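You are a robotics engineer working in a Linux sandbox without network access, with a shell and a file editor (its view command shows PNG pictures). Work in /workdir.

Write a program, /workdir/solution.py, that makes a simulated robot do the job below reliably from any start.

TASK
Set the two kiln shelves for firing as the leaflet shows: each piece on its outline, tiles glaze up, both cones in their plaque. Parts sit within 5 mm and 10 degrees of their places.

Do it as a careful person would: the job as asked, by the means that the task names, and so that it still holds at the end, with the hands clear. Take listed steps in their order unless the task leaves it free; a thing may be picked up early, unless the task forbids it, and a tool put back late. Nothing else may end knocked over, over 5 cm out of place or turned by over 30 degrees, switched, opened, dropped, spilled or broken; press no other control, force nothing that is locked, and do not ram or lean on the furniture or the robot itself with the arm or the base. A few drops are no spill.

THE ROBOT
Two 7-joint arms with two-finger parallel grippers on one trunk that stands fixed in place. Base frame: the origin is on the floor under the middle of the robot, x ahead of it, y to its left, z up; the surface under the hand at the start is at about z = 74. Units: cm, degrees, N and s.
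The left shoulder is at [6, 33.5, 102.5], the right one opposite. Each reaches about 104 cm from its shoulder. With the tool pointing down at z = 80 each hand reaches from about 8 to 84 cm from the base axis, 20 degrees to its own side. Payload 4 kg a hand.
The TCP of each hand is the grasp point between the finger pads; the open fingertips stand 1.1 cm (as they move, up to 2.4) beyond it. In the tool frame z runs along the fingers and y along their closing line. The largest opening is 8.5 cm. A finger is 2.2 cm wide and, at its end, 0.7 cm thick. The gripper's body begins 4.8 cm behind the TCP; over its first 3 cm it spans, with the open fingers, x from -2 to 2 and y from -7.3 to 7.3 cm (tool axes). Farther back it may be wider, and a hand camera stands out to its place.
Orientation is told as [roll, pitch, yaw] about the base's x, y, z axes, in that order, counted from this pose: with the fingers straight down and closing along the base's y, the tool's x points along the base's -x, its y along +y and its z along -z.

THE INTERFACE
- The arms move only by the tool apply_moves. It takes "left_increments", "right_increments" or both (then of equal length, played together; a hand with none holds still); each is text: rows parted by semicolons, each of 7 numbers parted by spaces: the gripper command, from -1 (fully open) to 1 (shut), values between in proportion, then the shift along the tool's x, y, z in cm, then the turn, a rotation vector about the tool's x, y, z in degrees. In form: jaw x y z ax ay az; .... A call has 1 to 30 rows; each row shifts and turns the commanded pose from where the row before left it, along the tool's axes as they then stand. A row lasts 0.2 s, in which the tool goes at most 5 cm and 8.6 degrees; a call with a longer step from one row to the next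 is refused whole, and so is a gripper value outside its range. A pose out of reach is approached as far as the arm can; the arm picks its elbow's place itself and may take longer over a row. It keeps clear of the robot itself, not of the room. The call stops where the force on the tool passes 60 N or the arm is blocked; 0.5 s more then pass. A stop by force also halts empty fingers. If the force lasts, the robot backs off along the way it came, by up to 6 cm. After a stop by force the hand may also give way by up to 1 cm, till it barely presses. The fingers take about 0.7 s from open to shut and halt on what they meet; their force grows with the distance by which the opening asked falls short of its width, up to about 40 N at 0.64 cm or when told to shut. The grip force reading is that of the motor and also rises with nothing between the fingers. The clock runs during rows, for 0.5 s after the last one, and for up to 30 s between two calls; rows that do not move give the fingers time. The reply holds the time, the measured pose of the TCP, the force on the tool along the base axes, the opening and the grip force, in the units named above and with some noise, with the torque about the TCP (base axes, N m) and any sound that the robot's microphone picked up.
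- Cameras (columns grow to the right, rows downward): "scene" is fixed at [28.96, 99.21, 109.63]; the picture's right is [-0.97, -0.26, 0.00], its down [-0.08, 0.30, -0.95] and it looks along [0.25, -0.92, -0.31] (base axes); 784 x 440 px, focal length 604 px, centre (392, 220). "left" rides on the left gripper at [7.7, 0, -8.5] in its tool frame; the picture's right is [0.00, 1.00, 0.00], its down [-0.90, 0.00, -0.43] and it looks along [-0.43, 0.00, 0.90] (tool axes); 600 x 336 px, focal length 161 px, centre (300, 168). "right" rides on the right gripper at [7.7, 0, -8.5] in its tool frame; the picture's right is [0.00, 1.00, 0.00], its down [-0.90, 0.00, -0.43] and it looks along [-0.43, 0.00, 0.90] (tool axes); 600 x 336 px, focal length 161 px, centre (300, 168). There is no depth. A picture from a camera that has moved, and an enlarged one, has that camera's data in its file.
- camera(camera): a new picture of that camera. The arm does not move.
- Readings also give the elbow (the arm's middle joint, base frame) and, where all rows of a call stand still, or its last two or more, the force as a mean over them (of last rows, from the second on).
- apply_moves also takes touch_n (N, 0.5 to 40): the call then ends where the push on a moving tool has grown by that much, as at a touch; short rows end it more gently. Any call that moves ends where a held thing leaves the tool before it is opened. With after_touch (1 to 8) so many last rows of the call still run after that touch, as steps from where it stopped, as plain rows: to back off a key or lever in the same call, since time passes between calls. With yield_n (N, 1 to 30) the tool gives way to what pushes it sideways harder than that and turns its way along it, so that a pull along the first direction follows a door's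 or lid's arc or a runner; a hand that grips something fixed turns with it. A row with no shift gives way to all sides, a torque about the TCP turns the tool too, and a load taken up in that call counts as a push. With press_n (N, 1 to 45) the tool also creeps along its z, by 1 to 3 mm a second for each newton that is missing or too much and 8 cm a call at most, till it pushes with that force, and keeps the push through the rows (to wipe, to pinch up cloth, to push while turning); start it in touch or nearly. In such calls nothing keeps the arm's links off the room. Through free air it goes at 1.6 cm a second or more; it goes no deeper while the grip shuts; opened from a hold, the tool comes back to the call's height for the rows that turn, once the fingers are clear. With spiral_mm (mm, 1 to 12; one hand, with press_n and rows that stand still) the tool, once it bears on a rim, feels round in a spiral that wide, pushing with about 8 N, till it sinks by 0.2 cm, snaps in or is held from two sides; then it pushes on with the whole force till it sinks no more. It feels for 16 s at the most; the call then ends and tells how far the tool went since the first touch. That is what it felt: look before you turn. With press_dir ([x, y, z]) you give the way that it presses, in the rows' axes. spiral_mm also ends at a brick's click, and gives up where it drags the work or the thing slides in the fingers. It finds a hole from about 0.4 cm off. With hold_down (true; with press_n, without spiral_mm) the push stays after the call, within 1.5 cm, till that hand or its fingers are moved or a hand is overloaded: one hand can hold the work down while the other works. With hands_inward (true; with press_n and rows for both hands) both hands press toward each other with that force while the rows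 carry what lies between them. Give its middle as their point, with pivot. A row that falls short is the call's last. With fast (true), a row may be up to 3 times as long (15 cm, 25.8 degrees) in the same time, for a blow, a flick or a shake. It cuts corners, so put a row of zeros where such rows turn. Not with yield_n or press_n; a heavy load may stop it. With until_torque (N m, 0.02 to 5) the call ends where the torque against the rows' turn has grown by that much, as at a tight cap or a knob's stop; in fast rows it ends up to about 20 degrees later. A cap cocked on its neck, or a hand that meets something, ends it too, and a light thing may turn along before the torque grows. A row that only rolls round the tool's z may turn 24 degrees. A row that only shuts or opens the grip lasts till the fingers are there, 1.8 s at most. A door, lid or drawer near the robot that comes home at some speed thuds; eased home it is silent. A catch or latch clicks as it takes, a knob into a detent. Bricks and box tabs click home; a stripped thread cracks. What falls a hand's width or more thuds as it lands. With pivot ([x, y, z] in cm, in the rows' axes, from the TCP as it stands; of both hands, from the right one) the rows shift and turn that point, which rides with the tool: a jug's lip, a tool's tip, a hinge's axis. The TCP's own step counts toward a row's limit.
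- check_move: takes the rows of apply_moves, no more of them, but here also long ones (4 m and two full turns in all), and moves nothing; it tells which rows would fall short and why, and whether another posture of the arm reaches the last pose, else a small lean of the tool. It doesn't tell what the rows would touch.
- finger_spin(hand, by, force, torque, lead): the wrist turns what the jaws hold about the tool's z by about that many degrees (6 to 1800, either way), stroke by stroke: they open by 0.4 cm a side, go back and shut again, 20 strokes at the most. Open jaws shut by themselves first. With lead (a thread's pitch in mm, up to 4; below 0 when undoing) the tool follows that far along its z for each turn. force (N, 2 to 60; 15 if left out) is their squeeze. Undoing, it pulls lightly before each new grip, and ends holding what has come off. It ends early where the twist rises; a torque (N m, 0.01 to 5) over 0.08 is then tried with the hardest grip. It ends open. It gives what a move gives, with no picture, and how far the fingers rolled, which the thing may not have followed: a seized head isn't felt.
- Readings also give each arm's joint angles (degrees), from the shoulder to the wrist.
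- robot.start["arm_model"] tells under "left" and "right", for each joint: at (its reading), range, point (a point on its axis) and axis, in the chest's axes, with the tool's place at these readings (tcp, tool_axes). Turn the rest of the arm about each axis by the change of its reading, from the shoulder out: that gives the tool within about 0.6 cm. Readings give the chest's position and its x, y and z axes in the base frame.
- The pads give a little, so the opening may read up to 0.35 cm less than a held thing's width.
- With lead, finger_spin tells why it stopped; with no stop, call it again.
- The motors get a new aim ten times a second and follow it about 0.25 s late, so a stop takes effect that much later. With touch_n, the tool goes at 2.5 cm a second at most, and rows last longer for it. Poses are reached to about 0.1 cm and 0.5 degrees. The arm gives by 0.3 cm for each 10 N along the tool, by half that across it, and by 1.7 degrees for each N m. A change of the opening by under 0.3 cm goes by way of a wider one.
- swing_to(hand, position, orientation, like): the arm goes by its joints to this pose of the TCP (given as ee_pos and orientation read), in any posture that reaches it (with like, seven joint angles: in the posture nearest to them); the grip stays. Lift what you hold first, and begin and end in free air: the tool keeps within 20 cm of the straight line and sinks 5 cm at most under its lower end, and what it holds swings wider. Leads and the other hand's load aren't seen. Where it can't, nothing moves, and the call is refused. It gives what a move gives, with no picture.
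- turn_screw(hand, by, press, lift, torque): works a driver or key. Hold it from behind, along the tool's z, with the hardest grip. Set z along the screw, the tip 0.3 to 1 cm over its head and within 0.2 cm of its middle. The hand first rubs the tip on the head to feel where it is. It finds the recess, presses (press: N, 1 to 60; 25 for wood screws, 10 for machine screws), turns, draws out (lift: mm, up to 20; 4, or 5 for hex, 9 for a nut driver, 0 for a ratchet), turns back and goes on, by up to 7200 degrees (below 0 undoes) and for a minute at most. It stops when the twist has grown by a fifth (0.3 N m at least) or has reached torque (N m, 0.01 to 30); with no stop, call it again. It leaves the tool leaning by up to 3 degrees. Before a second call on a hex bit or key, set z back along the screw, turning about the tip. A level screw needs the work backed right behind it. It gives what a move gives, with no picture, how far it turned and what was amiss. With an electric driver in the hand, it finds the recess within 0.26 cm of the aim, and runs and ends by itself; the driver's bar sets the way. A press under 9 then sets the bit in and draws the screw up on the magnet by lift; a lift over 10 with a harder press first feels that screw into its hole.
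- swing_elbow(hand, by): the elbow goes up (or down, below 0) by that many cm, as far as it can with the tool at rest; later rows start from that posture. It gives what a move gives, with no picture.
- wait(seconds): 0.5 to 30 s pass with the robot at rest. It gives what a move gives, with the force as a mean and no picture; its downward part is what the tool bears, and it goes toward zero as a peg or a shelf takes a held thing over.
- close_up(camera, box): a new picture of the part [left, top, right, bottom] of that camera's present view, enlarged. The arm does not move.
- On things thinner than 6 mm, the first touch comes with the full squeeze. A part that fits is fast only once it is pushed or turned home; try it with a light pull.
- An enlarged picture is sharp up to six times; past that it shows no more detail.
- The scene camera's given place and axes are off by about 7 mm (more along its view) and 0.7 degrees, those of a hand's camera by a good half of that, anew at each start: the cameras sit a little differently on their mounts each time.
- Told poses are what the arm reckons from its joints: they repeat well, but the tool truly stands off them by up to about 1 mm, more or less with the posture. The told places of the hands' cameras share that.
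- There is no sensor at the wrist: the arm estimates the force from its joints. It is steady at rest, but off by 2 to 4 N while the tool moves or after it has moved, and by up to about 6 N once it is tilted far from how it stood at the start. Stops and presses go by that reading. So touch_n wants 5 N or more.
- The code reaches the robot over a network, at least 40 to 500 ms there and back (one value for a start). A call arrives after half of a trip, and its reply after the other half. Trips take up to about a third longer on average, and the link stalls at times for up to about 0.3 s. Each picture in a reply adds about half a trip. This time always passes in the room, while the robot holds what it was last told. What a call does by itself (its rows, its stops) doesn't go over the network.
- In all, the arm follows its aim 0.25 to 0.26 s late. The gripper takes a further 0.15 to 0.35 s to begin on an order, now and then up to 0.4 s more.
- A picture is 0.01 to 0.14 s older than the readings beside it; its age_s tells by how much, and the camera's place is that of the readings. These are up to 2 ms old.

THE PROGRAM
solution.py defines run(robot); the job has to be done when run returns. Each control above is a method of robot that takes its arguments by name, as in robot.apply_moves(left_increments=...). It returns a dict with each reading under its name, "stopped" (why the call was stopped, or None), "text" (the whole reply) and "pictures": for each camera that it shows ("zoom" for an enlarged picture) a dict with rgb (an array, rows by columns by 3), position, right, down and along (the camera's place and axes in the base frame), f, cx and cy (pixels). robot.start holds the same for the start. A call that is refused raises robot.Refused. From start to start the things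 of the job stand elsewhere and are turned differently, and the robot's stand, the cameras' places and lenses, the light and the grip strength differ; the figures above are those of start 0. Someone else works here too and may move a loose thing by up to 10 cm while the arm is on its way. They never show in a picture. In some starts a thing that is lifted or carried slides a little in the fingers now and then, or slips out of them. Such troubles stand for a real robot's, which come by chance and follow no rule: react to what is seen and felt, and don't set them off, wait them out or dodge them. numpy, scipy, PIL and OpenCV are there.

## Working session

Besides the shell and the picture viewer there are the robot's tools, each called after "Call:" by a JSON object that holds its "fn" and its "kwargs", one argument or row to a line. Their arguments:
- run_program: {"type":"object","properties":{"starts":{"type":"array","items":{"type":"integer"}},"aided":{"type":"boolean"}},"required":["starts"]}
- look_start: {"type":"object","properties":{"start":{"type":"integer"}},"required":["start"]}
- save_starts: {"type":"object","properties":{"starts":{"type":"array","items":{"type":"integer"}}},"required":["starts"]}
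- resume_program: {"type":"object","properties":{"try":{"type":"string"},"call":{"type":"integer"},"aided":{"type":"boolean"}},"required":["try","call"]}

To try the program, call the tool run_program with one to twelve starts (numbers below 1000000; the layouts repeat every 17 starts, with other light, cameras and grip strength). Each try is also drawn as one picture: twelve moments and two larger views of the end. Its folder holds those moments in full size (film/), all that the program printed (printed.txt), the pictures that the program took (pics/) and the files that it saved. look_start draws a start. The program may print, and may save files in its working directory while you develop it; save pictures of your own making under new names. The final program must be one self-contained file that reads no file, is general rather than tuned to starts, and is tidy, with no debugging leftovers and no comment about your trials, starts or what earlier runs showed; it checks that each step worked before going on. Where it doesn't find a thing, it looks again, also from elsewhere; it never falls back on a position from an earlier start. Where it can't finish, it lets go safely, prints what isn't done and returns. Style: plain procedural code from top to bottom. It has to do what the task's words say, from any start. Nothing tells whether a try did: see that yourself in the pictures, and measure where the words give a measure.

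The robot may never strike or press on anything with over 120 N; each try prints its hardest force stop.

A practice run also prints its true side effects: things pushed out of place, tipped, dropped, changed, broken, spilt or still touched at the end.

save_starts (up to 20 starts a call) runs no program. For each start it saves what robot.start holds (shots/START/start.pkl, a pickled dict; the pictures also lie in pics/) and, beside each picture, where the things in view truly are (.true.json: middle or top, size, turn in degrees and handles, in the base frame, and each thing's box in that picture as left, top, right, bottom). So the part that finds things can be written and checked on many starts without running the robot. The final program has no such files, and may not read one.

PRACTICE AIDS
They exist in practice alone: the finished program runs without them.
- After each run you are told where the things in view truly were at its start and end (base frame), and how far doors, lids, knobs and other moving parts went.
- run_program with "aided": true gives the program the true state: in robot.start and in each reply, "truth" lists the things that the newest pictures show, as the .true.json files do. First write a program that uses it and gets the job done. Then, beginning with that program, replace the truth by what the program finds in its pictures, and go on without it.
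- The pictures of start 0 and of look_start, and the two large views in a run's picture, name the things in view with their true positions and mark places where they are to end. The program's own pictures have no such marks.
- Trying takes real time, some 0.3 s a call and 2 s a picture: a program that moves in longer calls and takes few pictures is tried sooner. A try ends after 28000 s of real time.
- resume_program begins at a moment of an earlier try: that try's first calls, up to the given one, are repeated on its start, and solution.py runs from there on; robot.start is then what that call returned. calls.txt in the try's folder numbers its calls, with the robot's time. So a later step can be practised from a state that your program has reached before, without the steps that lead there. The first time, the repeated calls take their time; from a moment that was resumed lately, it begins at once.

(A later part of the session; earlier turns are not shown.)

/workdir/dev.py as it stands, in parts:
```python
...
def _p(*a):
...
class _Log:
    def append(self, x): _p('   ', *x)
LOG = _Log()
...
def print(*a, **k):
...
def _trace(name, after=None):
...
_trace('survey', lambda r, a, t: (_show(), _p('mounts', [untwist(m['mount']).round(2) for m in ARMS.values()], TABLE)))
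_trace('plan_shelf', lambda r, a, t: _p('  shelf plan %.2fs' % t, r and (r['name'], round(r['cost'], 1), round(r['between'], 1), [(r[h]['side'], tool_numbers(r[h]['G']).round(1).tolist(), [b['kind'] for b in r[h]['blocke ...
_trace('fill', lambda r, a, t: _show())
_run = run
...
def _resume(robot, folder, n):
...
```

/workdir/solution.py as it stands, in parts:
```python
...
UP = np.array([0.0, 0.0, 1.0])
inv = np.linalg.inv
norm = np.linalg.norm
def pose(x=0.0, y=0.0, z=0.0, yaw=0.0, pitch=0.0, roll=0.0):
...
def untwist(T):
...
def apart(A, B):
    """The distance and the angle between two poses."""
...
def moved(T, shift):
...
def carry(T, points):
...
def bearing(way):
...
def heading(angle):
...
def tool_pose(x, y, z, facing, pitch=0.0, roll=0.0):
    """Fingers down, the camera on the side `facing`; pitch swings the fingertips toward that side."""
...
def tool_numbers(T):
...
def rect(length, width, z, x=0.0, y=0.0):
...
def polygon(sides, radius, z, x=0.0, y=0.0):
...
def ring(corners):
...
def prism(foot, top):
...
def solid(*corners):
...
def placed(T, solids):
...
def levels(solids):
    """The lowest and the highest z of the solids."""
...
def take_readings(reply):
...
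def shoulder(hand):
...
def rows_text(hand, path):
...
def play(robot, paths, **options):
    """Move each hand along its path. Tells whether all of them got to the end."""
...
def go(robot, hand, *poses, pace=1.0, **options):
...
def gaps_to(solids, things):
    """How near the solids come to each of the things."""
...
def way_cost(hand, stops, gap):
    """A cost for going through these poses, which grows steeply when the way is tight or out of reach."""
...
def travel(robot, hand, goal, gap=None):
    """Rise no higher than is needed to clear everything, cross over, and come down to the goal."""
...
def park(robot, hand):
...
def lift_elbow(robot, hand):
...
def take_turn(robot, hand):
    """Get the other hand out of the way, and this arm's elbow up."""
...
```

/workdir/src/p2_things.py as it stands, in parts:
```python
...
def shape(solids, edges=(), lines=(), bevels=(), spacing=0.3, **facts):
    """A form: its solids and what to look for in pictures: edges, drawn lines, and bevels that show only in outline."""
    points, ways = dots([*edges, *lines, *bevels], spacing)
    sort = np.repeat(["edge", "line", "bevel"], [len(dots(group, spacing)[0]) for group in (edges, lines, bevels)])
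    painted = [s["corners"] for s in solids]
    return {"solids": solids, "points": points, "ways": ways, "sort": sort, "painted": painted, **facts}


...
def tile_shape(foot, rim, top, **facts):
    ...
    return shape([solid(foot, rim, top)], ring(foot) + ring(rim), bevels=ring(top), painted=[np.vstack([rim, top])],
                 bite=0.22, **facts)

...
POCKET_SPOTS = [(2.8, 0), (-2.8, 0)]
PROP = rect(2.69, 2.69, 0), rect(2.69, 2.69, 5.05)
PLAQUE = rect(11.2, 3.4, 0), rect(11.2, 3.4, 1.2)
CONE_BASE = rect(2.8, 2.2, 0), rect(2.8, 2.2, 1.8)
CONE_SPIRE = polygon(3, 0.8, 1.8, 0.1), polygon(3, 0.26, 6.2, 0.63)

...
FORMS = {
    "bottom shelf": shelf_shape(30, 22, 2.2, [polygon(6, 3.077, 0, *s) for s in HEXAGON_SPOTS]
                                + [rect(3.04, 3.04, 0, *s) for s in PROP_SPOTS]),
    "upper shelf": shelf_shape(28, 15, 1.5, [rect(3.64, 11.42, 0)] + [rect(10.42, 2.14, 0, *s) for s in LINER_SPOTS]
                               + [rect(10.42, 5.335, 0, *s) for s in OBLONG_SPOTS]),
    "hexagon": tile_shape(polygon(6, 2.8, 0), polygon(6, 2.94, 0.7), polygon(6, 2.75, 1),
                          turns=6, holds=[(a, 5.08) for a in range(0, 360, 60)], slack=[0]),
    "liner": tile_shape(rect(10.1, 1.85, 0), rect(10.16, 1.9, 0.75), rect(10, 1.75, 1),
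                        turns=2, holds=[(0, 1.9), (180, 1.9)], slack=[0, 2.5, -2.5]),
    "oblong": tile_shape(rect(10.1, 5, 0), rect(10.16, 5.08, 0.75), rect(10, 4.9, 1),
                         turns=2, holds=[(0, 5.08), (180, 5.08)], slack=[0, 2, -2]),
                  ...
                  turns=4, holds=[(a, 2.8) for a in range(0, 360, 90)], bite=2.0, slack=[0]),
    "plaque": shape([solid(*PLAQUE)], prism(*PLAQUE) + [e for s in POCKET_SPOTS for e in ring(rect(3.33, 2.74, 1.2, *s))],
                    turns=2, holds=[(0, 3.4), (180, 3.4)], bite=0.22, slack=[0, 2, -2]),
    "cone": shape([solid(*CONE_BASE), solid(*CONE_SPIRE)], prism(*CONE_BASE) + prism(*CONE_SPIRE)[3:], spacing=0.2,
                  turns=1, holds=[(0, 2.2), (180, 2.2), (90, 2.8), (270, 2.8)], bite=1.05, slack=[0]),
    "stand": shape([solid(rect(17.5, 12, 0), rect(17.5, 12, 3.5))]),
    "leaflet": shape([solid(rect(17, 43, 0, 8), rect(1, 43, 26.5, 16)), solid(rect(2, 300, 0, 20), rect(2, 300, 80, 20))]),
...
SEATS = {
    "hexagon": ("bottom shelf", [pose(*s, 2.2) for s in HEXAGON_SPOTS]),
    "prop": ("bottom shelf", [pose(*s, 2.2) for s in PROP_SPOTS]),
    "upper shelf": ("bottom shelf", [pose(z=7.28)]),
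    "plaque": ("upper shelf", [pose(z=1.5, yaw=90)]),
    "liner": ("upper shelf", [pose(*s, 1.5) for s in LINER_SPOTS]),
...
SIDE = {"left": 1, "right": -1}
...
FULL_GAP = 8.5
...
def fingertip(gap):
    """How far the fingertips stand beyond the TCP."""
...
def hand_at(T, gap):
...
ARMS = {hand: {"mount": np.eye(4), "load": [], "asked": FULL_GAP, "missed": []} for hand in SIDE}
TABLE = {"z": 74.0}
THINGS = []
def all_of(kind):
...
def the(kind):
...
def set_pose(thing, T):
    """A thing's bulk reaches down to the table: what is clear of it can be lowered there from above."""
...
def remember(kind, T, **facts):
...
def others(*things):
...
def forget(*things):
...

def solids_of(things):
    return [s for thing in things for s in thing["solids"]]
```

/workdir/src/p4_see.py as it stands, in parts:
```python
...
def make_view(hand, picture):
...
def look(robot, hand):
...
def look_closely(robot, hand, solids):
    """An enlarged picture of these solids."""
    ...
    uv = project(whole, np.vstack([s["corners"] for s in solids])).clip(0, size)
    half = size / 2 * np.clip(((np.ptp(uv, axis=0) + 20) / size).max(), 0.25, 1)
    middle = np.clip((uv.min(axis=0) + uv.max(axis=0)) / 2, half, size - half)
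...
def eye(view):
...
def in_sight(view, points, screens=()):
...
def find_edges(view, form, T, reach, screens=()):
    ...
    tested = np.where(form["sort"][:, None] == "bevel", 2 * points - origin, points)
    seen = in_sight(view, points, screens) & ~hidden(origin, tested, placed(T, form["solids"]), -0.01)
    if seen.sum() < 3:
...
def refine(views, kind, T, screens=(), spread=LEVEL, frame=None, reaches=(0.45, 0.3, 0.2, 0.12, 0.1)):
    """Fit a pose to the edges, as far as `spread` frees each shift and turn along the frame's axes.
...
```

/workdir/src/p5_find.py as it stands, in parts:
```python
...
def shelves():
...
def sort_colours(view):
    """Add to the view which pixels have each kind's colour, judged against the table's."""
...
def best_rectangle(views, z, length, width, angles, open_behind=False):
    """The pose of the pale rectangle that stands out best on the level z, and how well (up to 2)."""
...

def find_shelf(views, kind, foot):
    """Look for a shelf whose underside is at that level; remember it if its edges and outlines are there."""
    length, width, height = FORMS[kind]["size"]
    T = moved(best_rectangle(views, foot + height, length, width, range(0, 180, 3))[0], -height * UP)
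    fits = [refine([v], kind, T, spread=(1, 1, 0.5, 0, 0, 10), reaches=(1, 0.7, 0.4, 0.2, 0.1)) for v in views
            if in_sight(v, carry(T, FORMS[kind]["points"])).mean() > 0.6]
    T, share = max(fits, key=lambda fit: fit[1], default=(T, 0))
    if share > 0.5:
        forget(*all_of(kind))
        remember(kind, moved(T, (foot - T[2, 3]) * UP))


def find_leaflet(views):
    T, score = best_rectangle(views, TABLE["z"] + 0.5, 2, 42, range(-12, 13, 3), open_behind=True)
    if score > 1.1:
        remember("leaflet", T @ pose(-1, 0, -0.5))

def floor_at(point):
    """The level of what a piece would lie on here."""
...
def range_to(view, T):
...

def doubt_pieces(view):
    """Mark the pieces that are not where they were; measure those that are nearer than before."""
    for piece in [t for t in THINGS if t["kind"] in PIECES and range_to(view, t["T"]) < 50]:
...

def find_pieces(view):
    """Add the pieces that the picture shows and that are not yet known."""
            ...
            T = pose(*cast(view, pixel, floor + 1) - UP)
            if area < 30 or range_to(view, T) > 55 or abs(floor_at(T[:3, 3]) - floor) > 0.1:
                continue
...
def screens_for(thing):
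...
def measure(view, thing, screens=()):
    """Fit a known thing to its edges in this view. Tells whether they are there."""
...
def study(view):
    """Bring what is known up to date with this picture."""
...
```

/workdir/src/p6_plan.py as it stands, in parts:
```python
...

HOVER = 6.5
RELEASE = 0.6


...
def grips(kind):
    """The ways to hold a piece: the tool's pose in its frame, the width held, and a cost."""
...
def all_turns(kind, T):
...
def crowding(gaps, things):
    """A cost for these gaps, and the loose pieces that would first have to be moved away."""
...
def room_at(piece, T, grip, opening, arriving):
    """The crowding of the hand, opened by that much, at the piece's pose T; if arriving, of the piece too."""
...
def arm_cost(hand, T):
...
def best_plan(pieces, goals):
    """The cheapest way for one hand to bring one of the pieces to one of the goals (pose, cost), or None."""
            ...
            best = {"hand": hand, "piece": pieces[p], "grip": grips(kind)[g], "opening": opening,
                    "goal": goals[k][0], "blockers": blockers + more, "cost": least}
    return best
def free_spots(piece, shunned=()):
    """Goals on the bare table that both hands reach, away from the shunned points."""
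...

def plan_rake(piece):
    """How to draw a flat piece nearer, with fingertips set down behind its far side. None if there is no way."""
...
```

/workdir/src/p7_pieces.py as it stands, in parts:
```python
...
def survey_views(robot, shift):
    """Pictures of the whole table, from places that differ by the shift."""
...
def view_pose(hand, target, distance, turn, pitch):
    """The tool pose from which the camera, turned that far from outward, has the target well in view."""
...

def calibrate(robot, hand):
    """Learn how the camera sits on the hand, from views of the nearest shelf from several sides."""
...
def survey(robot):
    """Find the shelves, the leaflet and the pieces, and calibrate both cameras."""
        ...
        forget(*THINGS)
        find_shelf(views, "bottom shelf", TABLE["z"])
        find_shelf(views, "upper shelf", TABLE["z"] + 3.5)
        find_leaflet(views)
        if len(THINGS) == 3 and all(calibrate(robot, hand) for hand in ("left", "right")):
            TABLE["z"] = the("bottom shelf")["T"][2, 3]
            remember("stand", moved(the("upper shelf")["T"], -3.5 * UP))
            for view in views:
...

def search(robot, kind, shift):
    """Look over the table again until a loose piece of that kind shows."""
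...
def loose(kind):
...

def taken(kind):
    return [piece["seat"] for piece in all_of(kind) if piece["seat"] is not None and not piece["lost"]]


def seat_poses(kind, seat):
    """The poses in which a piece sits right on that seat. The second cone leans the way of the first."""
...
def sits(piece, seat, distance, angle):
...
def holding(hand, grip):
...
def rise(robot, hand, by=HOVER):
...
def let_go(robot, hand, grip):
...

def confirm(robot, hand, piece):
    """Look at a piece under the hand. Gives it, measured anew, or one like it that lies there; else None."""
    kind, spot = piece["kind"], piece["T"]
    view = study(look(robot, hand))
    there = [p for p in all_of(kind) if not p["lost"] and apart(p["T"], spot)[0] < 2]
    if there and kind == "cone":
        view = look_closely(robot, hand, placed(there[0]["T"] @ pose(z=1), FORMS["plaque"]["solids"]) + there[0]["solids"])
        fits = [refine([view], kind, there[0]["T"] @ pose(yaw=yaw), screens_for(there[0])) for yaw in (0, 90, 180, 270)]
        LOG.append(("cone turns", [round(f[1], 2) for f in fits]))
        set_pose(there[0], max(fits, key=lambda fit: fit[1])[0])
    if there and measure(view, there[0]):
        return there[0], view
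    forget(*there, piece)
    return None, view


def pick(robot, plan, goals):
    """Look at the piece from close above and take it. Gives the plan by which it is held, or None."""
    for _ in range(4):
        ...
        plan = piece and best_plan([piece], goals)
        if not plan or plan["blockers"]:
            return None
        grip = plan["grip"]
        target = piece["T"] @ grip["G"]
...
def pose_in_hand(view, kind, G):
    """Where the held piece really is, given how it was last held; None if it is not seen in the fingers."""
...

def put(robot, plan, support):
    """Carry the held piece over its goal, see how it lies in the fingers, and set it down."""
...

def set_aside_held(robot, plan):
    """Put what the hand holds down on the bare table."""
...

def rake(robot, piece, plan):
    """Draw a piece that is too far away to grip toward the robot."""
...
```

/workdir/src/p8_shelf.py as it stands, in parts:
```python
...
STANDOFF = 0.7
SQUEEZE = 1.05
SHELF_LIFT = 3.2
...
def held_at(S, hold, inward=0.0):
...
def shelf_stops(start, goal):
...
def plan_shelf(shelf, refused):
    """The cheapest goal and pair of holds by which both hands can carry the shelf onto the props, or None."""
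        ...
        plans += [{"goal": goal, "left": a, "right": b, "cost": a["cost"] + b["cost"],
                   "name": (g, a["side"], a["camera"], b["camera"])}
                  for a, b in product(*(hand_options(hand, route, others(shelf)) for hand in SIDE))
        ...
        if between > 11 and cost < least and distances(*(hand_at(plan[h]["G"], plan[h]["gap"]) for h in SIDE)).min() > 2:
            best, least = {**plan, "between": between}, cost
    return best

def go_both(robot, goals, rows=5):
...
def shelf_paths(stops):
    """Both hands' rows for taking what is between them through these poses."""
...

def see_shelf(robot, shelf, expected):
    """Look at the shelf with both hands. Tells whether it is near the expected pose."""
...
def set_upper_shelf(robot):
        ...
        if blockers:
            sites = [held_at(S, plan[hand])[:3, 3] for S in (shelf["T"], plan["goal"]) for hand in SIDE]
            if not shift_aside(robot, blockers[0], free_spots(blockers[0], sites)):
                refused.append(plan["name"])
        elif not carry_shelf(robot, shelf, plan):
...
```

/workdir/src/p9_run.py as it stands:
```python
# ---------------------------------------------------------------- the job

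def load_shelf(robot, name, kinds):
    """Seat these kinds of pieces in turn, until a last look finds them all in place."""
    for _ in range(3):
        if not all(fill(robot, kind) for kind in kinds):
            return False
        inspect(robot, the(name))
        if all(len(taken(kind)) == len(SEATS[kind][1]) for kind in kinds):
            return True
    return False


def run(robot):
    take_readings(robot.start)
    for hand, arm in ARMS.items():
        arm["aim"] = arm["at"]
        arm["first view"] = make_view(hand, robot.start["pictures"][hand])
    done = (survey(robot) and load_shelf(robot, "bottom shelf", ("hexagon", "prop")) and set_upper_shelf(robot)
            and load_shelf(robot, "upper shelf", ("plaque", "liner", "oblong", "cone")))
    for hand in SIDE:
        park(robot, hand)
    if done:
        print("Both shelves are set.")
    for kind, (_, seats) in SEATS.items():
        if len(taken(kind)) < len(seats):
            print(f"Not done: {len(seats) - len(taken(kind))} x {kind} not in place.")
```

```bash
cd /workdir; python3 - <<'E'
def sub(f,a,b,n=1):
    s=open(f).read();assert s.count(a)>=1,(f,a);open(f,'w').write(s.replace(a,b))
def between(f,a,b,new):
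    s=open(f).read();i=s.index(a);k=s.index(b,i) if b else len(s);open(f,'w').write(s[:i]+new+s[k:])
f='src/p2_things.py'
sub(f,'''    painted = [s["corners"] for s in solids]
    return {"solids": solids, "points": points, "ways": ways, "sort": sort, "painted": painted, **facts}''',
'''    return {"solids": solids, "opaque": solids, "painted": [s["corners"] for s in solids],
            "points": points, "ways": ways, "sort": sort, **facts}''')
sub(f,'''                 bite=0.22, **facts)''','''                 foot=foot, bite=0.22, **facts)''')
sub(f,'''CONE_BASE = rect(2.8, 2.2, 0), rect(2.8, 2.2, 1.8)
CONE_SPIRE = polygon(3, 0.8, 1.8, 0.1), polygon(3, 0.26, 6.2, 0.63)''',
'''POCKETS = [edge for s in POCKET_SPOTS for edge in ring(rect(3.34, 2.74, 1.2, *s)) + ring(rect(2.94, 2.34, 1, *s))]
CONE_BASE = rect(2.77, 2.17, 0), rect(2.77, 2.17, 1.92)
CONE_SPIRE = polygon(3, 0.77, 1.92, 0.11), polygon(3, 0.26, 6.18, 0.6)''')
sub(f,'rect(10.1, 1.85, 0), rect(10.16, 1.9, 0.75), rect(10, 1.75, 1)','rect(10.1, 1.83, 0), rect(10.13, 1.88, 0.75), rect(9.95, 1.68, 1)')
sub(f,'rect(10.1, 5, 0), rect(10.16, 5.08, 0.75), rect(10, 4.9, 1)','rect(10.1, 5.02, 0), rect(10.15, 5.06, 0.75), rect(9.95, 4.8, 1)')
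sub(f,'''prism(*PLAQUE) + [e for s in POCKET_SPOTS for e in ring(rect(3.33, 2.74, 1.2, *s))],
                    turns=2''','''prism(*PLAQUE) + POCKETS, opaque=[solid(PLAQUE[0], PLAQUE[0] + UP)],
                    foot=PLAQUE[0], turns=2''')
sub(f,'''def solids_of(things):''','''def seats_of(kinds):
    return [(kind, seat) for kind in kinds for seat in range(len(SEATS[kind][1]))]


def solids_of(things):''')
f='src/p4_see.py'
sub(f,'placed(T, form["solids"]), -0.01)','placed(T, form["opaque"]), -0.01)')
sub(f,'((np.ptp(uv, axis=0) + 20) / size).max(), 0.25, 1)','((np.ptp(uv, axis=0) + 30) / size).max(), 0.3, 1)')

f='src/p5_find.py'
between(f,'def find_shelf(','def find_leaflet','''def find_shelf(views, kind, foot):
    """The pose of a shelf whose underside is at that level, if its edges and outlines are there; else None."""
    length, width, height = FORMS[kind]["size"]
    T = moved(best_rectangle(views, foot + height, length, width, range(0, 180, 3))[0], -height * UP)
    fits = [refine([v], kind, T, spread=(1, 1, 0.5, 0, 0, 10), reaches=(1, 0.7, 0.4, 0.2, 0.1)) for v in views
            if in_sight(v, carry(T, FORMS[kind]["points"])).mean() > 0.6]
    T, share = max(fits, key=lambda fit: fit[1], default=(T, 0))
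    return moved(T, (foot - T[2, 3]) * UP) if share > 0.45 else None


''')
sub(f,'''    T, score = best_rectangle(views, TABLE["z"] + 0.5, 2, 42, range(-12, 13, 3), open_behind=True)
    if score > 1.1:
        remember("leaflet", T @ pose(-1, 0, -0.5))''','''    T, score = best_rectangle(views, TABLE["z"] + 0.5, 2, 42, range(-12, 13, 3), open_behind=True)
    return T @ pose(-1, 0, -0.5) if score > 1.1 else None''')
sub(f,'''if area < 30 or range_to(view, T) > 55 or abs(floor_at(T[:3, 3]) - floor) > 0.1:''',
 '''if area < 30 or range_to(view, T) > 55 or abs(T[1, 3]) > 68 or abs(floor_at(T[:3, 3]) - floor) > 0.1:''')
sub(f,'''def find_pieces(view):''','''def doubt_shelves(view):
    """Mark a shelf that is in plain view but whose edges are not where they were."""
    for shelf in [s for s in shelves() if range_to(view, s["T"]) < 40]:
        screens = screens_for(shelf)
        if in_sight(view, carry(shelf["T"], FORMS[shelf["kind"]]["points"]), screens).mean() > 0.5:
            share = refine([view], shelf["kind"], shelf["T"], screens)[1]
            LOG.append(("shelf share", shelf["kind"], round(share, 2))) if share < 0.7 else 0
            shelf["lost"] = share < 0.4


def find_pieces(view):''')
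sub(f,'''    doubt_pieces(view)
    find_pieces(view)''','''    doubt_shelves(view)
    doubt_pieces(view)
    find_pieces(view)''')

f='src/p6_plan.py'
sub(f,'''"goal": goals[k][0], "blockers": blockers + more, "cost": least}''','''"goal": goals[k][0], "blockers": blockers + more, "cost": least,
                    "sites": [pieces[p]["T"][:3, 3], goals[k][0][:3, 3]]}''')
between(f,'def plan_rake',None,'''def rakes(kind):
    """The ways to set fingertips down behind a side of a flat piece: the tool's pose, the gap, the way to pull."""
    for (a, b), pitch, camera in product(ring(FORMS[kind]["foot"]), (5, 18, 30, 42), (1, -1)):
        side, gap, (cos, sin, _) = bearing(a + b), np.clip(norm(b - a) / 2 - 1, 0.3, 4), heading(pitch)
        tip = (a + b) / 2 + heading(side) * (0.7 + 0.75 * sin / cos + 1.1 * cos) + (0.25 + 1.1 * sin) * UP
        yield tool_pose(*tip, side + 90 - 90 * camera, camera * pitch) @ pose(z=-fingertip(gap)), gap, side + 180


def plan_rake(piece):
    """How to draw a flat piece that no hand can grip to where one can, or None."""
    kind, things, plans = piece["kind"], others(piece), []

    @lru_cache(None)
    def gripping(*pull):
        T = moved(piece["T"], pull)
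        return min(min(arm_cost(hand, T @ grip["G"]) for hand in SIDE) + room_at(piece, T, grip, RELEASE, False)[0]
                   + grip["cost"] for grip in grips(kind) if grip["cost"] < 3)

    for (G, gap, way), hand in product(rakes(kind), SIDE) if "foot" in FORMS[kind] else ():
        start = piece["T"] @ G
        for swerve, length in product((0, 20, -20), (3, 6, 9, 13)) if arm_cost(hand, start) < np.inf else ():
            pull = piece["T"][:3, :3] @ heading(way + swerve) * length
            cost = arm_cost(hand, start) + arm_cost(hand, moved(start, pull)) + gripping(*pull) + length / 2 + abs(swerve) / 10
            if cost < np.inf and abs(floor_at(piece["T"][:3, 3] + pull) - piece["T"][2, 3]) < 0.3:
                swept = [solid(s["corners"], s["corners"] + pull) for s in hand_at(start, gap) + piece["solids"]]
                above = [t for t in things if levels(t["solids"])[1] > piece["T"][2, 3] + 0.3]
                near, blockers = crowding(gaps_to(swept, above), above)
                plans.append({"hand": hand, "start": start, "gap": gap, "pull": pull, "blockers": blockers,
                              "cost": cost + near, "sites": [start[:3, 3], start[:3, 3] + pull]})
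    return min((plan for plan in plans if plan["cost"] < np.inf), key=lambda plan: plan["cost"], default=None)


''')

f='src/p7_pieces.py'
sub(f,'''def calibrate(robot, hand):''','''def nearer_hand(point):
    return min(SIDE, key=lambda hand: norm(point - shoulder(hand)))


def watch(robot, hand, point, distance=21, turn=0):
    """Bring the camera over that point, as nearly so turned as the arm and the room allow."""
    goals = [(view_pose(hand, point, distance + farther, turn + aside, pitch), abs(aside) / 10 + abs(pitch - 12) / 8 + farther)
             for aside, pitch, farther in product((0, 45, -45, 90, -90), (0, 12, 25, 40), (0, 6))]
    goal = min(goals, key=lambda g: g[1] + way_cost(hand, [g[0], g[0]], FULL_GAP))[0]
    take_turn(robot, hand)
    return travel(robot, hand, goal, FULL_GAP)


def calibrate(robot, hand):''')
sub(f,'''        find_shelf(views, "bottom shelf", TABLE["z"])
        find_shelf(views, "upper shelf", TABLE["z"] + 3.5)
        find_leaflet(views)
''','''        for kind, T in (("bottom shelf", find_shelf(views, "bottom shelf", TABLE["z"])), ("leaflet", find_leaflet(views)),
                        ("upper shelf", find_shelf(views, "upper shelf", TABLE["z"] + STAND_HEIGHT))):
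            if T is not None:
                remember(kind, T)
''')
sub(f,'-3.5 * UP','-STAND_HEIGHT * UP')
sub('src/p2_things.py','rect(17.5, 12, 3.5)','rect(17.5, 12, STAND_HEIGHT)')
sub('src/p2_things.py','PROP = rect','STAND_HEIGHT = 3.5\nPROP = rect')
between(f,'def search(','# -----','''def search(robot, kinds, shift):
    """Look over the table again until another loose piece of these kinds shows."""
    known = sum(len(loose(kind)) for kind in kinds)
    for view in survey_views(robot, shift):
        study(view)
        if sum(len(loose(kind)) for kind in kinds) > known:
            return


def find_again(robot, shelf):
    """Find a shelf that has been moved. What stood on it is taken to have gone along."""
    before, views = shelf["T"], []
    riders = [t for t in others(shelf) if t["seat"] is not None and t["T"][2, 3] > before[2, 3] + 1]
    for turn, distance in ((0, 34), (60, 30), (-60, 30)):
        watch(robot, nearer_hand(before[:3, 3]), before[:3, 3], distance, turn)
        views.append(sort_colours(look(robot, nearer_hand(before[:3, 3]))))
        T = find_shelf(views, shelf["kind"], before[2, 3])
        if T is not None:
            T = min(all_turns(shelf["kind"], T), key=lambda P: apart(P, before)[1])
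            for thing in (shelf, *riders):
                set_pose(thing, T @ inv(before) @ thing["T"])
            shelf["lost"] = False
            study(views[-1])
            return True
    return False


def shelves_in_place(robot):
    return all(find_again(robot, shelf) for shelf in shelves() if shelf["lost"])


''')
sub(f,'''def taken(kind):
    return [piece["seat"] for piece in all_of(kind) if piece["seat"] is not None and not piece["lost"]]
''','''def empty_seats(kinds):
    taken = [(thing["kind"], thing["seat"]) for thing in THINGS if not thing["lost"]]
    return [place for place in seats_of(kinds) if place not in taken]
''')
between(f,'def confirm(','def pick(','''def confirm(robot, hand, piece):
    """Look at a piece under the hand. Gives it, measured anew, or one like it that lies there; else None."""
    kind, spot = piece["kind"], piece["T"]
    view = study(look(robot, hand))
    there = [p for p in all_of(kind) if not p["lost"] and apart(p["T"], spot)[0] < 2]
    if there:
        close = look_closely(robot, hand, there[0]["solids"])
        if kind == "cone":
            fits = [refine([close], kind, there[0]["T"] @ pose(yaw=yaw), screens_for(there[0])) for yaw in (0, 90, 180, 270)]
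            LOG.append(("cone turns", [round(f[1], 2) for f in fits]))
            set_pose(there[0], max(fits, key=lambda fit: fit[1])[0])
        if measure(close, there[0]):
            return there[0], view
    forget(*there, piece)
    return None, view


''')
sub(f,'''        if not plan or plan["blockers"]:
            return None
        grip = plan["grip"]''','''        if not plan or plan["blockers"] or any(shelf["lost"] for shelf in shelves()):
            return None
        grip = plan["grip"]''')
between(f,'def put(','def set_aside_held','''def line_up(robot, hand, kind, G, support, seat):
    """Steer the held piece to just over its seat, a pose on the support. Gives how it is held, or None."""
    arm, fine = ARMS[hand], support["kind"] == "plaque"
    for _ in range(5):
        close = look_closely(robot, hand, placed(arm["at"], arm["load"]) + support["solids"] * fine)
        T = pose_in_hand(close, kind, G)
        if T is None:
            return None
        G = inv(T) @ arm["at"]
        arm["load"] = placed(inv(G), FORMS[kind]["solids"])
        if support["solids"] and not measure(close if fine else look(robot, hand), support, placed(arm["at"], arm["load"])):
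            support["lost"] = True
            return None
        over = moved(support["T"] @ seat @ G, APPROACH[kind == "cone"] * UP)
        if np.all(apart(over, arm["at"]) < ((0.1, 1.5) if fine else (0.4, 4))):
            return G
        if not go(robot, hand, over, over):
            return None


def lower(robot, hand, target):
    """Lower the held piece gently. Tells whether it got all the way down."""
    go(robot, hand, *(moved(target, height * UP) for height in (1.3, 1.3, 0.5, 0.2, 0, 0)), touch_n=8)
    LOG.append(("lowered to", (ARMS[hand]["at"][:3, 3] - target[:3, 3]).round(2)))
    return ARMS[hand]["at"][2, 3] < target[2, 3] + 0.35


def put(robot, plan, support=None):
    """Carry the held piece to its goal and set it down. Gives the piece, if it was let go there."""
    hand, kind, grip, G = plan["hand"], plan["piece"]["kind"], plan["grip"], plan["grip"]["G"]
    support = support or {"kind": "table", "T": np.eye(4), "solids": []}
    seat = inv(support["T"]) @ plan["goal"]
    for _ in range(3):
        arrived = travel(robot, hand, moved(support["T"] @ seat @ G, APPROACH[kind == "cone"] * UP))
        G = line_up(robot, hand, kind, G, support, seat) if arrived and holding(hand, grip) else None
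        if G is None or not holding(hand, grip):
            break
        if lower(robot, hand, support["T"] @ seat @ G):
            piece = remember(kind, support["T"] @ seat, range=np.inf)
            let_go(robot, hand, grip)
            return piece
    if holding(hand, grip):
        set_aside_held(robot, plan)
    else:
        print(f"The {kind} slipped out of the fingers; looking for it.")
        let_go(robot, hand, grip)
        study(look(robot, hand))


''')
between(f,'def rake(',None,'''def rake(robot, piece, hand):
    """Look at the piece, set the fingertips down behind it and draw it along."""
    watch(robot, hand, piece["T"][:3, 3])
    piece = confirm(robot, hand, piece)[0]
    plan = piece and plan_rake(piece)
    if not plan or plan["blockers"]:
        return
    hand, start, pull = plan["hand"], plan["start"], plan["pull"]
    take_turn(robot, hand)
    if travel(robot, hand, moved(start, HOVER * UP), plan["gap"]) and go(robot, hand, start, start, touch_n=10):
        go(robot, hand, moved(start, pull), touch_n=15)
        back = -0.7 * pull / norm(pull)
        set_pose(piece, moved(piece["T"], (ARMS[hand]["at"] - start)[:3, 3] * [1, 1, 0] + back))
        go(robot, hand, moved(ARMS[hand]["aim"], back))
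    rise(robot, hand)
    watch(robot, hand, piece["T"][:3, 3])
    confirm(robot, hand, piece)


def clear_way(robot, plan, depth=0):
    blocker = plan["blockers"][0]
    return depth < 3 and shift_aside(robot, blocker, free_spots(blocker, plan["sites"]), depth + 1)


def shift_aside(robot, piece, goals, depth=0):
    """Move a loose piece to one of these goals on the table, or else rake it. Tells whether anything was tried."""
    plan = best_plan([piece], goals) or plan_rake(piece)
    if not plan:
        return False
    if plan["blockers"]:
        return clear_way(robot, plan, depth)
    if "pull" in plan:
        rake(robot, piece, plan["hand"])
        return True
    plan = pick(robot, plan, goals)
    piece = plan and put(robot, plan)
    if piece:
        confirm(robot, plan["hand"], piece)
    return True


def relay(robot, piece, goals):
    """Bring a piece that no hand can take straight to its seat to a spot from where one can."""
    spots = []
    for T, cost in free_spots(piece):
        onward = min(grip["cost"] + arm_cost(hand, T @ grip["G"]) + arm_cost(hand, goal @ grip["G"])
                     for grip, hand, (goal, _) in product(grips(piece["kind"]), SIDE, goals) if grip["cost"] < 3)
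        spots += [(T, cost + onward)] * bool(onward < np.inf)
    return shift_aside(robot, piece, spots)


def check_seat(robot, hand, piece, seat):
    """Measure a piece against what it lies on, and give it the seat if it sits right."""
    piece, view = confirm(robot, hand, piece)
    if piece and measure(view, the(SEATS[piece["kind"]][0])):
        LOG.append(("seat", piece["kind"], seat, np.min([apart(piece["T"], T) for T in seat_poses(piece["kind"], seat)], axis=0).round(2)))
        piece["seat"] = seat if sits(piece, seat, 0.3, 5) else None
    if piece:
        piece["checked"] = True


def plan_seat(kind, seat):
    """The goals of a seat, the pieces that may go there, and the best plan for it."""
    goals = [(T, 0) for T in seat_poses(kind, seat)]
    pieces = [p for p in loose(kind) if apart(p["T"], goals[0][0])[0] < 3] or loose(kind)
    return goals, pieces, best_plan(pieces, goals)


def fill_seat(robot, kind, seat):
    """One attempt at getting a piece onto this seat. Tells whether there was anything to try."""
    goals, pieces, plan = plan_seat(kind, seat)
    if sits(pieces[0], seat, 0.6, 10) and "checked" not in pieces[0]:
        hand = nearer_hand(pieces[0]["T"][:3, 3])
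        watch(robot, hand, pieces[0]["T"][:3, 3])
        check_seat(robot, hand, pieces[0], seat)
        return True
    if not plan:
        return any(relay(robot, piece, goals) for piece in pieces)
    if plan["blockers"]:
        return clear_way(robot, plan)
    plan = pick(robot, plan, goals)
    piece = plan and put(robot, plan, the(SEATS[kind][0]))
    if piece:
        check_seat(robot, plan["hand"], piece, seat)
    return True


def awkward(kind):
    """Whether the next piece of this kind cannot go straight to its seat."""
    plan = loose(kind) and empty_seats([kind]) and plan_seat(*empty_seats([kind])[0])[2]
    return not plan or bool(plan["blockers"])


def fill(robot, kinds):
    """Fill every seat of these kinds. Tells whether that is done."""
    shifts = [8, -8, 0]
    for _ in range(4 * len(seats_of(kinds)) + 12):
        if not empty_seats(kinds) or not shelves_in_place(robot):
            break
        if not any(loose(kind) and fill_seat(robot, kind, seat) for kind, seat in empty_seats(sorted(kinds, key=awkward))):
            if not shifts:
                break
            search(robot, kinds, shifts.pop(0))
    return not empty_seats(kinds)


def inspect(robot, shelf, kinds):
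    """Look at a shelf from two sides. What does not sit right on it any more loses its seat."""
    hand, views = nearer_hand(shelf["T"][:3, 3]), []
    for turn in (-45, 45):
        watch(robot, hand, shelf["T"][:3, 3] + 3 * UP, 25, turn)
        study(look(robot, hand))
        views.append(look_closely(robot, hand, shelf["solids"] + solids_of(t for t in THINGS if t["kind"] in kinds)))
    set_pose(shelf, refine(views, shelf["kind"], shelf["T"], screens_for(shelf))[0])
    for piece in [p for kind in kinds for p in all_of(kind) if p["seat"] is not None]:
        T, share = refine(views, piece["kind"], piece["T"], screens_for(piece))
        set_pose(piece, T)
        LOG.append(("inspect", piece["kind"], piece["seat"], round(share, 2), piece["lost"], np.min([apart(T, P) for P in seat_poses(piece["kind"], piece["seat"])], axis=0).round(2)))
        if share < 0.4 or piece["lost"] or not sits(piece, piece["seat"], 0.35, 7):
            piece["seat"] = None
            piece.pop("checked", None)


''')
sub('src/p6_plan.py','HOVER = 6.5\n','HOVER = 6.5\nAPPROACH = (2.0, 1.6)\n')

f='src/p8_shelf.py'
sub(f,'SQUEEZE = 1.05','SQUEEZE = 1.3')
sub(f,'''"name": (g, a["side"], a["camera"], b["camera"])}''','''"blockers": a["blockers"] + b["blockers"],
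                   "name": (g, a["side"], a["camera"], b["camera"])}''')
sub(f,'''            best, least = {**plan, "between": between}, cost
    return best''','''            sites = [held_at(S, plan[hand])[:3, 3] for S in (shelf["T"], plan["goal"]) for hand in SIDE]
            best, least = {**plan, "sites": sites, "between": between}, cost
    return best''')
between(f,'def see_shelf(',None,'''def see_shelf(robot, shelf):
    """Look at the shelf with both hands. Tells whether it is about where it was thought to be."""
    views = [look(robot, hand) for hand in SIDE]
    T, share = refine(views, "upper shelf", shelf["T"], spread=(1, 1, 0.5, 2, 2, 3), reaches=(1, 0.7, 0.4, 0.2, 0.1))
    LOG.append(("see shelf", untwist(inv(shelf["T"]) @ T).round(2), round(share, 2)))
    if share > 0.5:
        set_pose(shelf, T)
    return share > 0.5


def move_shelf(robot, shelf, aim):
    """Take the held shelf to that pose. Tells whether the arms got there."""
    held = inv(ARMS["left"]["aim"]) @ shelf["T"]
    arrived = play(robot, shelf_paths([shelf["T"], aim]))
    set_pose(shelf, ARMS["left"]["aim"] @ held)
    return arrived


def open_hands(robot, plan, shelf):
    """Ease the pressure on both sides alike, so that the shelf stays put, then step away and up."""
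    go_both(robot, {hand: arm["at"] for hand, arm in ARMS.items()})
    go_both(robot, {hand: moved(arm["aim"], STANDOFF * shelf["T"][:3, :3] @ heading(plan[hand]["side"]))
                    for hand, arm in ARMS.items()})
    go_both(robot, {hand: moved(arm["aim"], HOVER * UP) for hand, arm in ARMS.items()})


def reach_shelf(robot, shelf, plan):
    """Bring both hands over their holds. Tells whether the shelf and the room round it are still as planned."""
    before = shelf["T"]
    for hand in SIDE:
        park(robot, hand)
    for hand in sorted(SIDE, key=lambda h: -held_at(before, plan[h])[0, 3]):
        lift_elbow(robot, hand)
        if not travel(robot, hand, moved(held_at(before, plan[hand], -STANDOFF), (HOVER + 1) * UP), plan[hand]["gap"]):
            return False
    for hand in SIDE:
        study(look(robot, hand))
    shelf["lost"] = not see_shelf(robot, shelf)
    beside = [s for hand in SIDE for s in hand_at(held_at(shelf["T"], plan[hand], -STANDOFF), plan[hand]["gap"])]
    return not any(s["lost"] for s in shelves()) and gaps_to(beside, others(shelf)).min() > 0.15


def press_shelf(robot, shelf, plan):
    """Lower both hands beside the shelf and press on it. Tells whether it is held and the arms can carry it."""
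    for hand in SIDE:
        beside = held_at(shelf["T"], plan[hand], -STANDOFF)
        over = moved(beside, HOVER * UP)
        if not go(robot, hand, over, over, beside, beside, touch_n=10):
            return False
    go_both(robot, {hand: held_at(shelf["T"], plan[hand], SQUEEZE) for hand in SIDE}, 8)
    pressure = np.mean([ARMS[hand]["force"] @ shelf["T"][:3, :3] @ heading(plan[hand]["side"]) for hand in SIDE])
    paths = shelf_paths(shelf_stops(shelf["T"], plan["goal"]))
    report = robot.check_move(**{hand + "_increments": rows_text(hand, path[::-3][::-1]) for hand, path in paths.items()})
    LOG.append(("pressure", pressure, report["text"]))
    return pressure > 10 and "every row is in reach" in report["text"]


def carry_shelf(robot, shelf, plan):
    """Carry the held shelf onto the props, looking at it on the way. If it does not follow, take it back."""
    stops = shelf_stops(shelf["T"], plan["goal"])
    for k, aim in enumerate([stops[1], stops[2], moved(stops[3], UP)]):
        if not (move_shelf(robot, shelf, aim) and see_shelf(robot, shelf) and np.all(apart(shelf["T"], aim) < (1.5, 8))):
            for back in stops[k::-1]:
                move_shelf(robot, shelf, back)
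            return
    move_shelf(robot, shelf, moved(stops[3], -0.3 * UP))
    set_pose(shelf, stops[3])


def set_upper_shelf(robot):
    """Get the upper shelf onto the props. Tells whether it sits right."""
    shelf, refused = the("upper shelf"), []
    for _ in range(10):
        plan = shelves_in_place(robot) and plan_shelf(shelf, refused)
        if not plan:
            return False
        if plan["blockers"]:
            refused += [] if clear_way(robot, plan) else [plan["name"]]
            continue
        if reach_shelf(robot, shelf, plan):
            if press_shelf(robot, shelf, plan):
                carry_shelf(robot, shelf, plan)
            open_hands(robot, plan, shelf)
            shelf["lost"] = not see_shelf(robot, shelf)
            if not shelf["lost"] and sits(shelf, 0, 0.3, 2):
                set_pose(shelf, pose(*shelf["T"][:2, 3], plan["goal"][2, 3], bearing(shelf["T"][:, 0])))
                shelf["seat"] = 0
                return True
        refused.append(plan["name"])
    return False


''')
open('src/p9_run.py','w').write('''# ---------------------------------------------------------------- the job

def load_shelf(robot, name, steps):
    """Seat the kinds of pieces step by step, until a last look finds them all in place."""
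    kinds = [kind for step in steps for kind in step]
    for _ in range(3):
        if not all(fill(robot, step) for step in steps):
            return False
        inspect(robot, the(name), kinds)
        if not empty_seats(kinds):
            return True
    return False


def run(robot):
    take_readings(robot.start)
    for hand, arm in ARMS.items():
        arm["aim"] = arm["at"]
        arm["first view"] = make_view(hand, robot.start["pictures"][hand])
    done = (survey(robot) and load_shelf(robot, "bottom shelf", [["hexagon"], ["prop"]]) and set_upper_shelf(robot)
            and load_shelf(robot, "upper shelf", [["plaque"], ["liner", "oblong"], ["cone"]]))
    for hand in SIDE:
        park(robot, hand)
    missing = ", ".join(kind for kind, _ in empty_seats(SEATS))
    print("Both shelves are set." if done else f"Not done. Not in place: {missing}.")
''')
f='dev.py'
sub(f,"_trace('fill',","_trace('plan_rake', lambda r, a, t: _p('  rake plan %.2fs' % t, r and (r['hand'], tool_numbers(r['start']).round(1).tolist(), r['pull'].round(1).tolist(), round(r['cost'], 1), [b['kind'] for b in r['blockers']])))\n_trace('fill',")
sub(f,"(r[h]['side'], tool_numbers","(r[h]['side'], r[h]['gap'], tool_numbers")
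E
cat > x1.py <<'E'
def _run(robot):
    _resume(robot, '013_start0', 218)
    take_readings(robot.start)
    for h, a in ARMS.items(): a['aim'] = a['at']; a['asked'] = FULL_GAP
    shelf = the('upper shelf'); shelf['seat'] = 0
    print(load_shelf(robot, "upper shelf", [["plaque"], ["liner", "oblong"], ["cone"]]))
    for hand in SIDE: park(robot, hand)
E
./build.sh x1.py; python3 -m pyflakes solution.py 2>/dev/null
```

```text
1589 solution.py
```

Call:
{"fn": "resume_program", "kwargs": {
  "try": "013_start0",
  "call": 217
}}

```text
start 0: the program ran to its end; ended at 606 s after 117 calls; force stops 0; side effects: none; picture: runs/015_start0/film.png
truly, at the start (base frame, cm): bottom shelf middle [58.0, -14.5, 75.1], turned -89.0 degrees; upper shelf middle [49.9, 23.0, 78.2], turned -67.0 degrees; small hexagon middle [40.5, -23.6, 74.5], turned -2.0 degrees; small hexagon middle [69.3, -55.6, 74.5], turned 91.0 degrees; small hexagon middle [75.9, -27.3, 74.5], turned -124.0 degrees; small hexagon middle [45.8, -35.8, 74.5], turned -137.0 degrees; small hexagon middle [44.0, -45.9, 74.5], turned 149.0 degrees; small hexagon middle [60.3, -41.5, 74.5], turned 56.0 degrees; small hexagon middle [70.8, -46.4, 74.5], turned 178.0 degrees; small hexagon middle [87.4, -44.4, 74.5], turned 101.0 degrees; shelf prop middle [68.7, -37.6, 76.5], turned 119.0 degrees; shelf prop middle [75.1, -0.7, 76.5], turned -137.0 degrees; shelf prop middle [74.5, -17.0, 76.5], turned -29.0 degrees; shelf prop middle [70.5, 6.8, 76.5], turned -159.0 degrees; small oblong middle [75.1, 46.4, 74.5], turned 95.0 degrees; short liner middle [80.7, 36.8, 74.5], turned -92.0 degrees
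truly, at the end (base frame, cm): bottom shelf middle [58.0, -14.5, 75.1], turned -89.0 degrees; upper shelf middle [58.0, -14.5, 82.0], turned -89.0 degrees; small hexagon middle [57.9, -8.9, 76.7], turned 90.0 degrees; small hexagon middle [51.5, -20.3, 76.7], turned 151.0 degrees; small hexagon middle [64.6, -8.6, 76.7], turned -90.0 degrees; small hexagon middle [54.5, -14.6, 76.7], turned -90.0 degrees; small hexagon middle [61.3, -14.5, 76.7], turned 90.0 degrees; small hexagon middle [51.3, -8.8, 76.7], turned 151.0 degrees; shelf prop middle [52.3, -2.7, 78.7], turned 91.0 degrees; shelf prop middle [52.4, -26.5, 78.7], turned 180.0 degrees; shelf prop middle [63.5, -2.6, 78.7], turned 179.0 degrees; small oblong middle [54.5, -22.9, 83.3], turned -90.0 degrees; short liner middle [62.4, -22.7, 83.3], turned 91.0 degrees; witness cone middle [44.3, 43.3, 77.1], turned -142.0 degrees; small oblong middle [61.6, -6.3, 83.3], turned -90.0 degrees; short liner middle [53.6, -6.2, 83.3], turned 90.0 degrees
False
```

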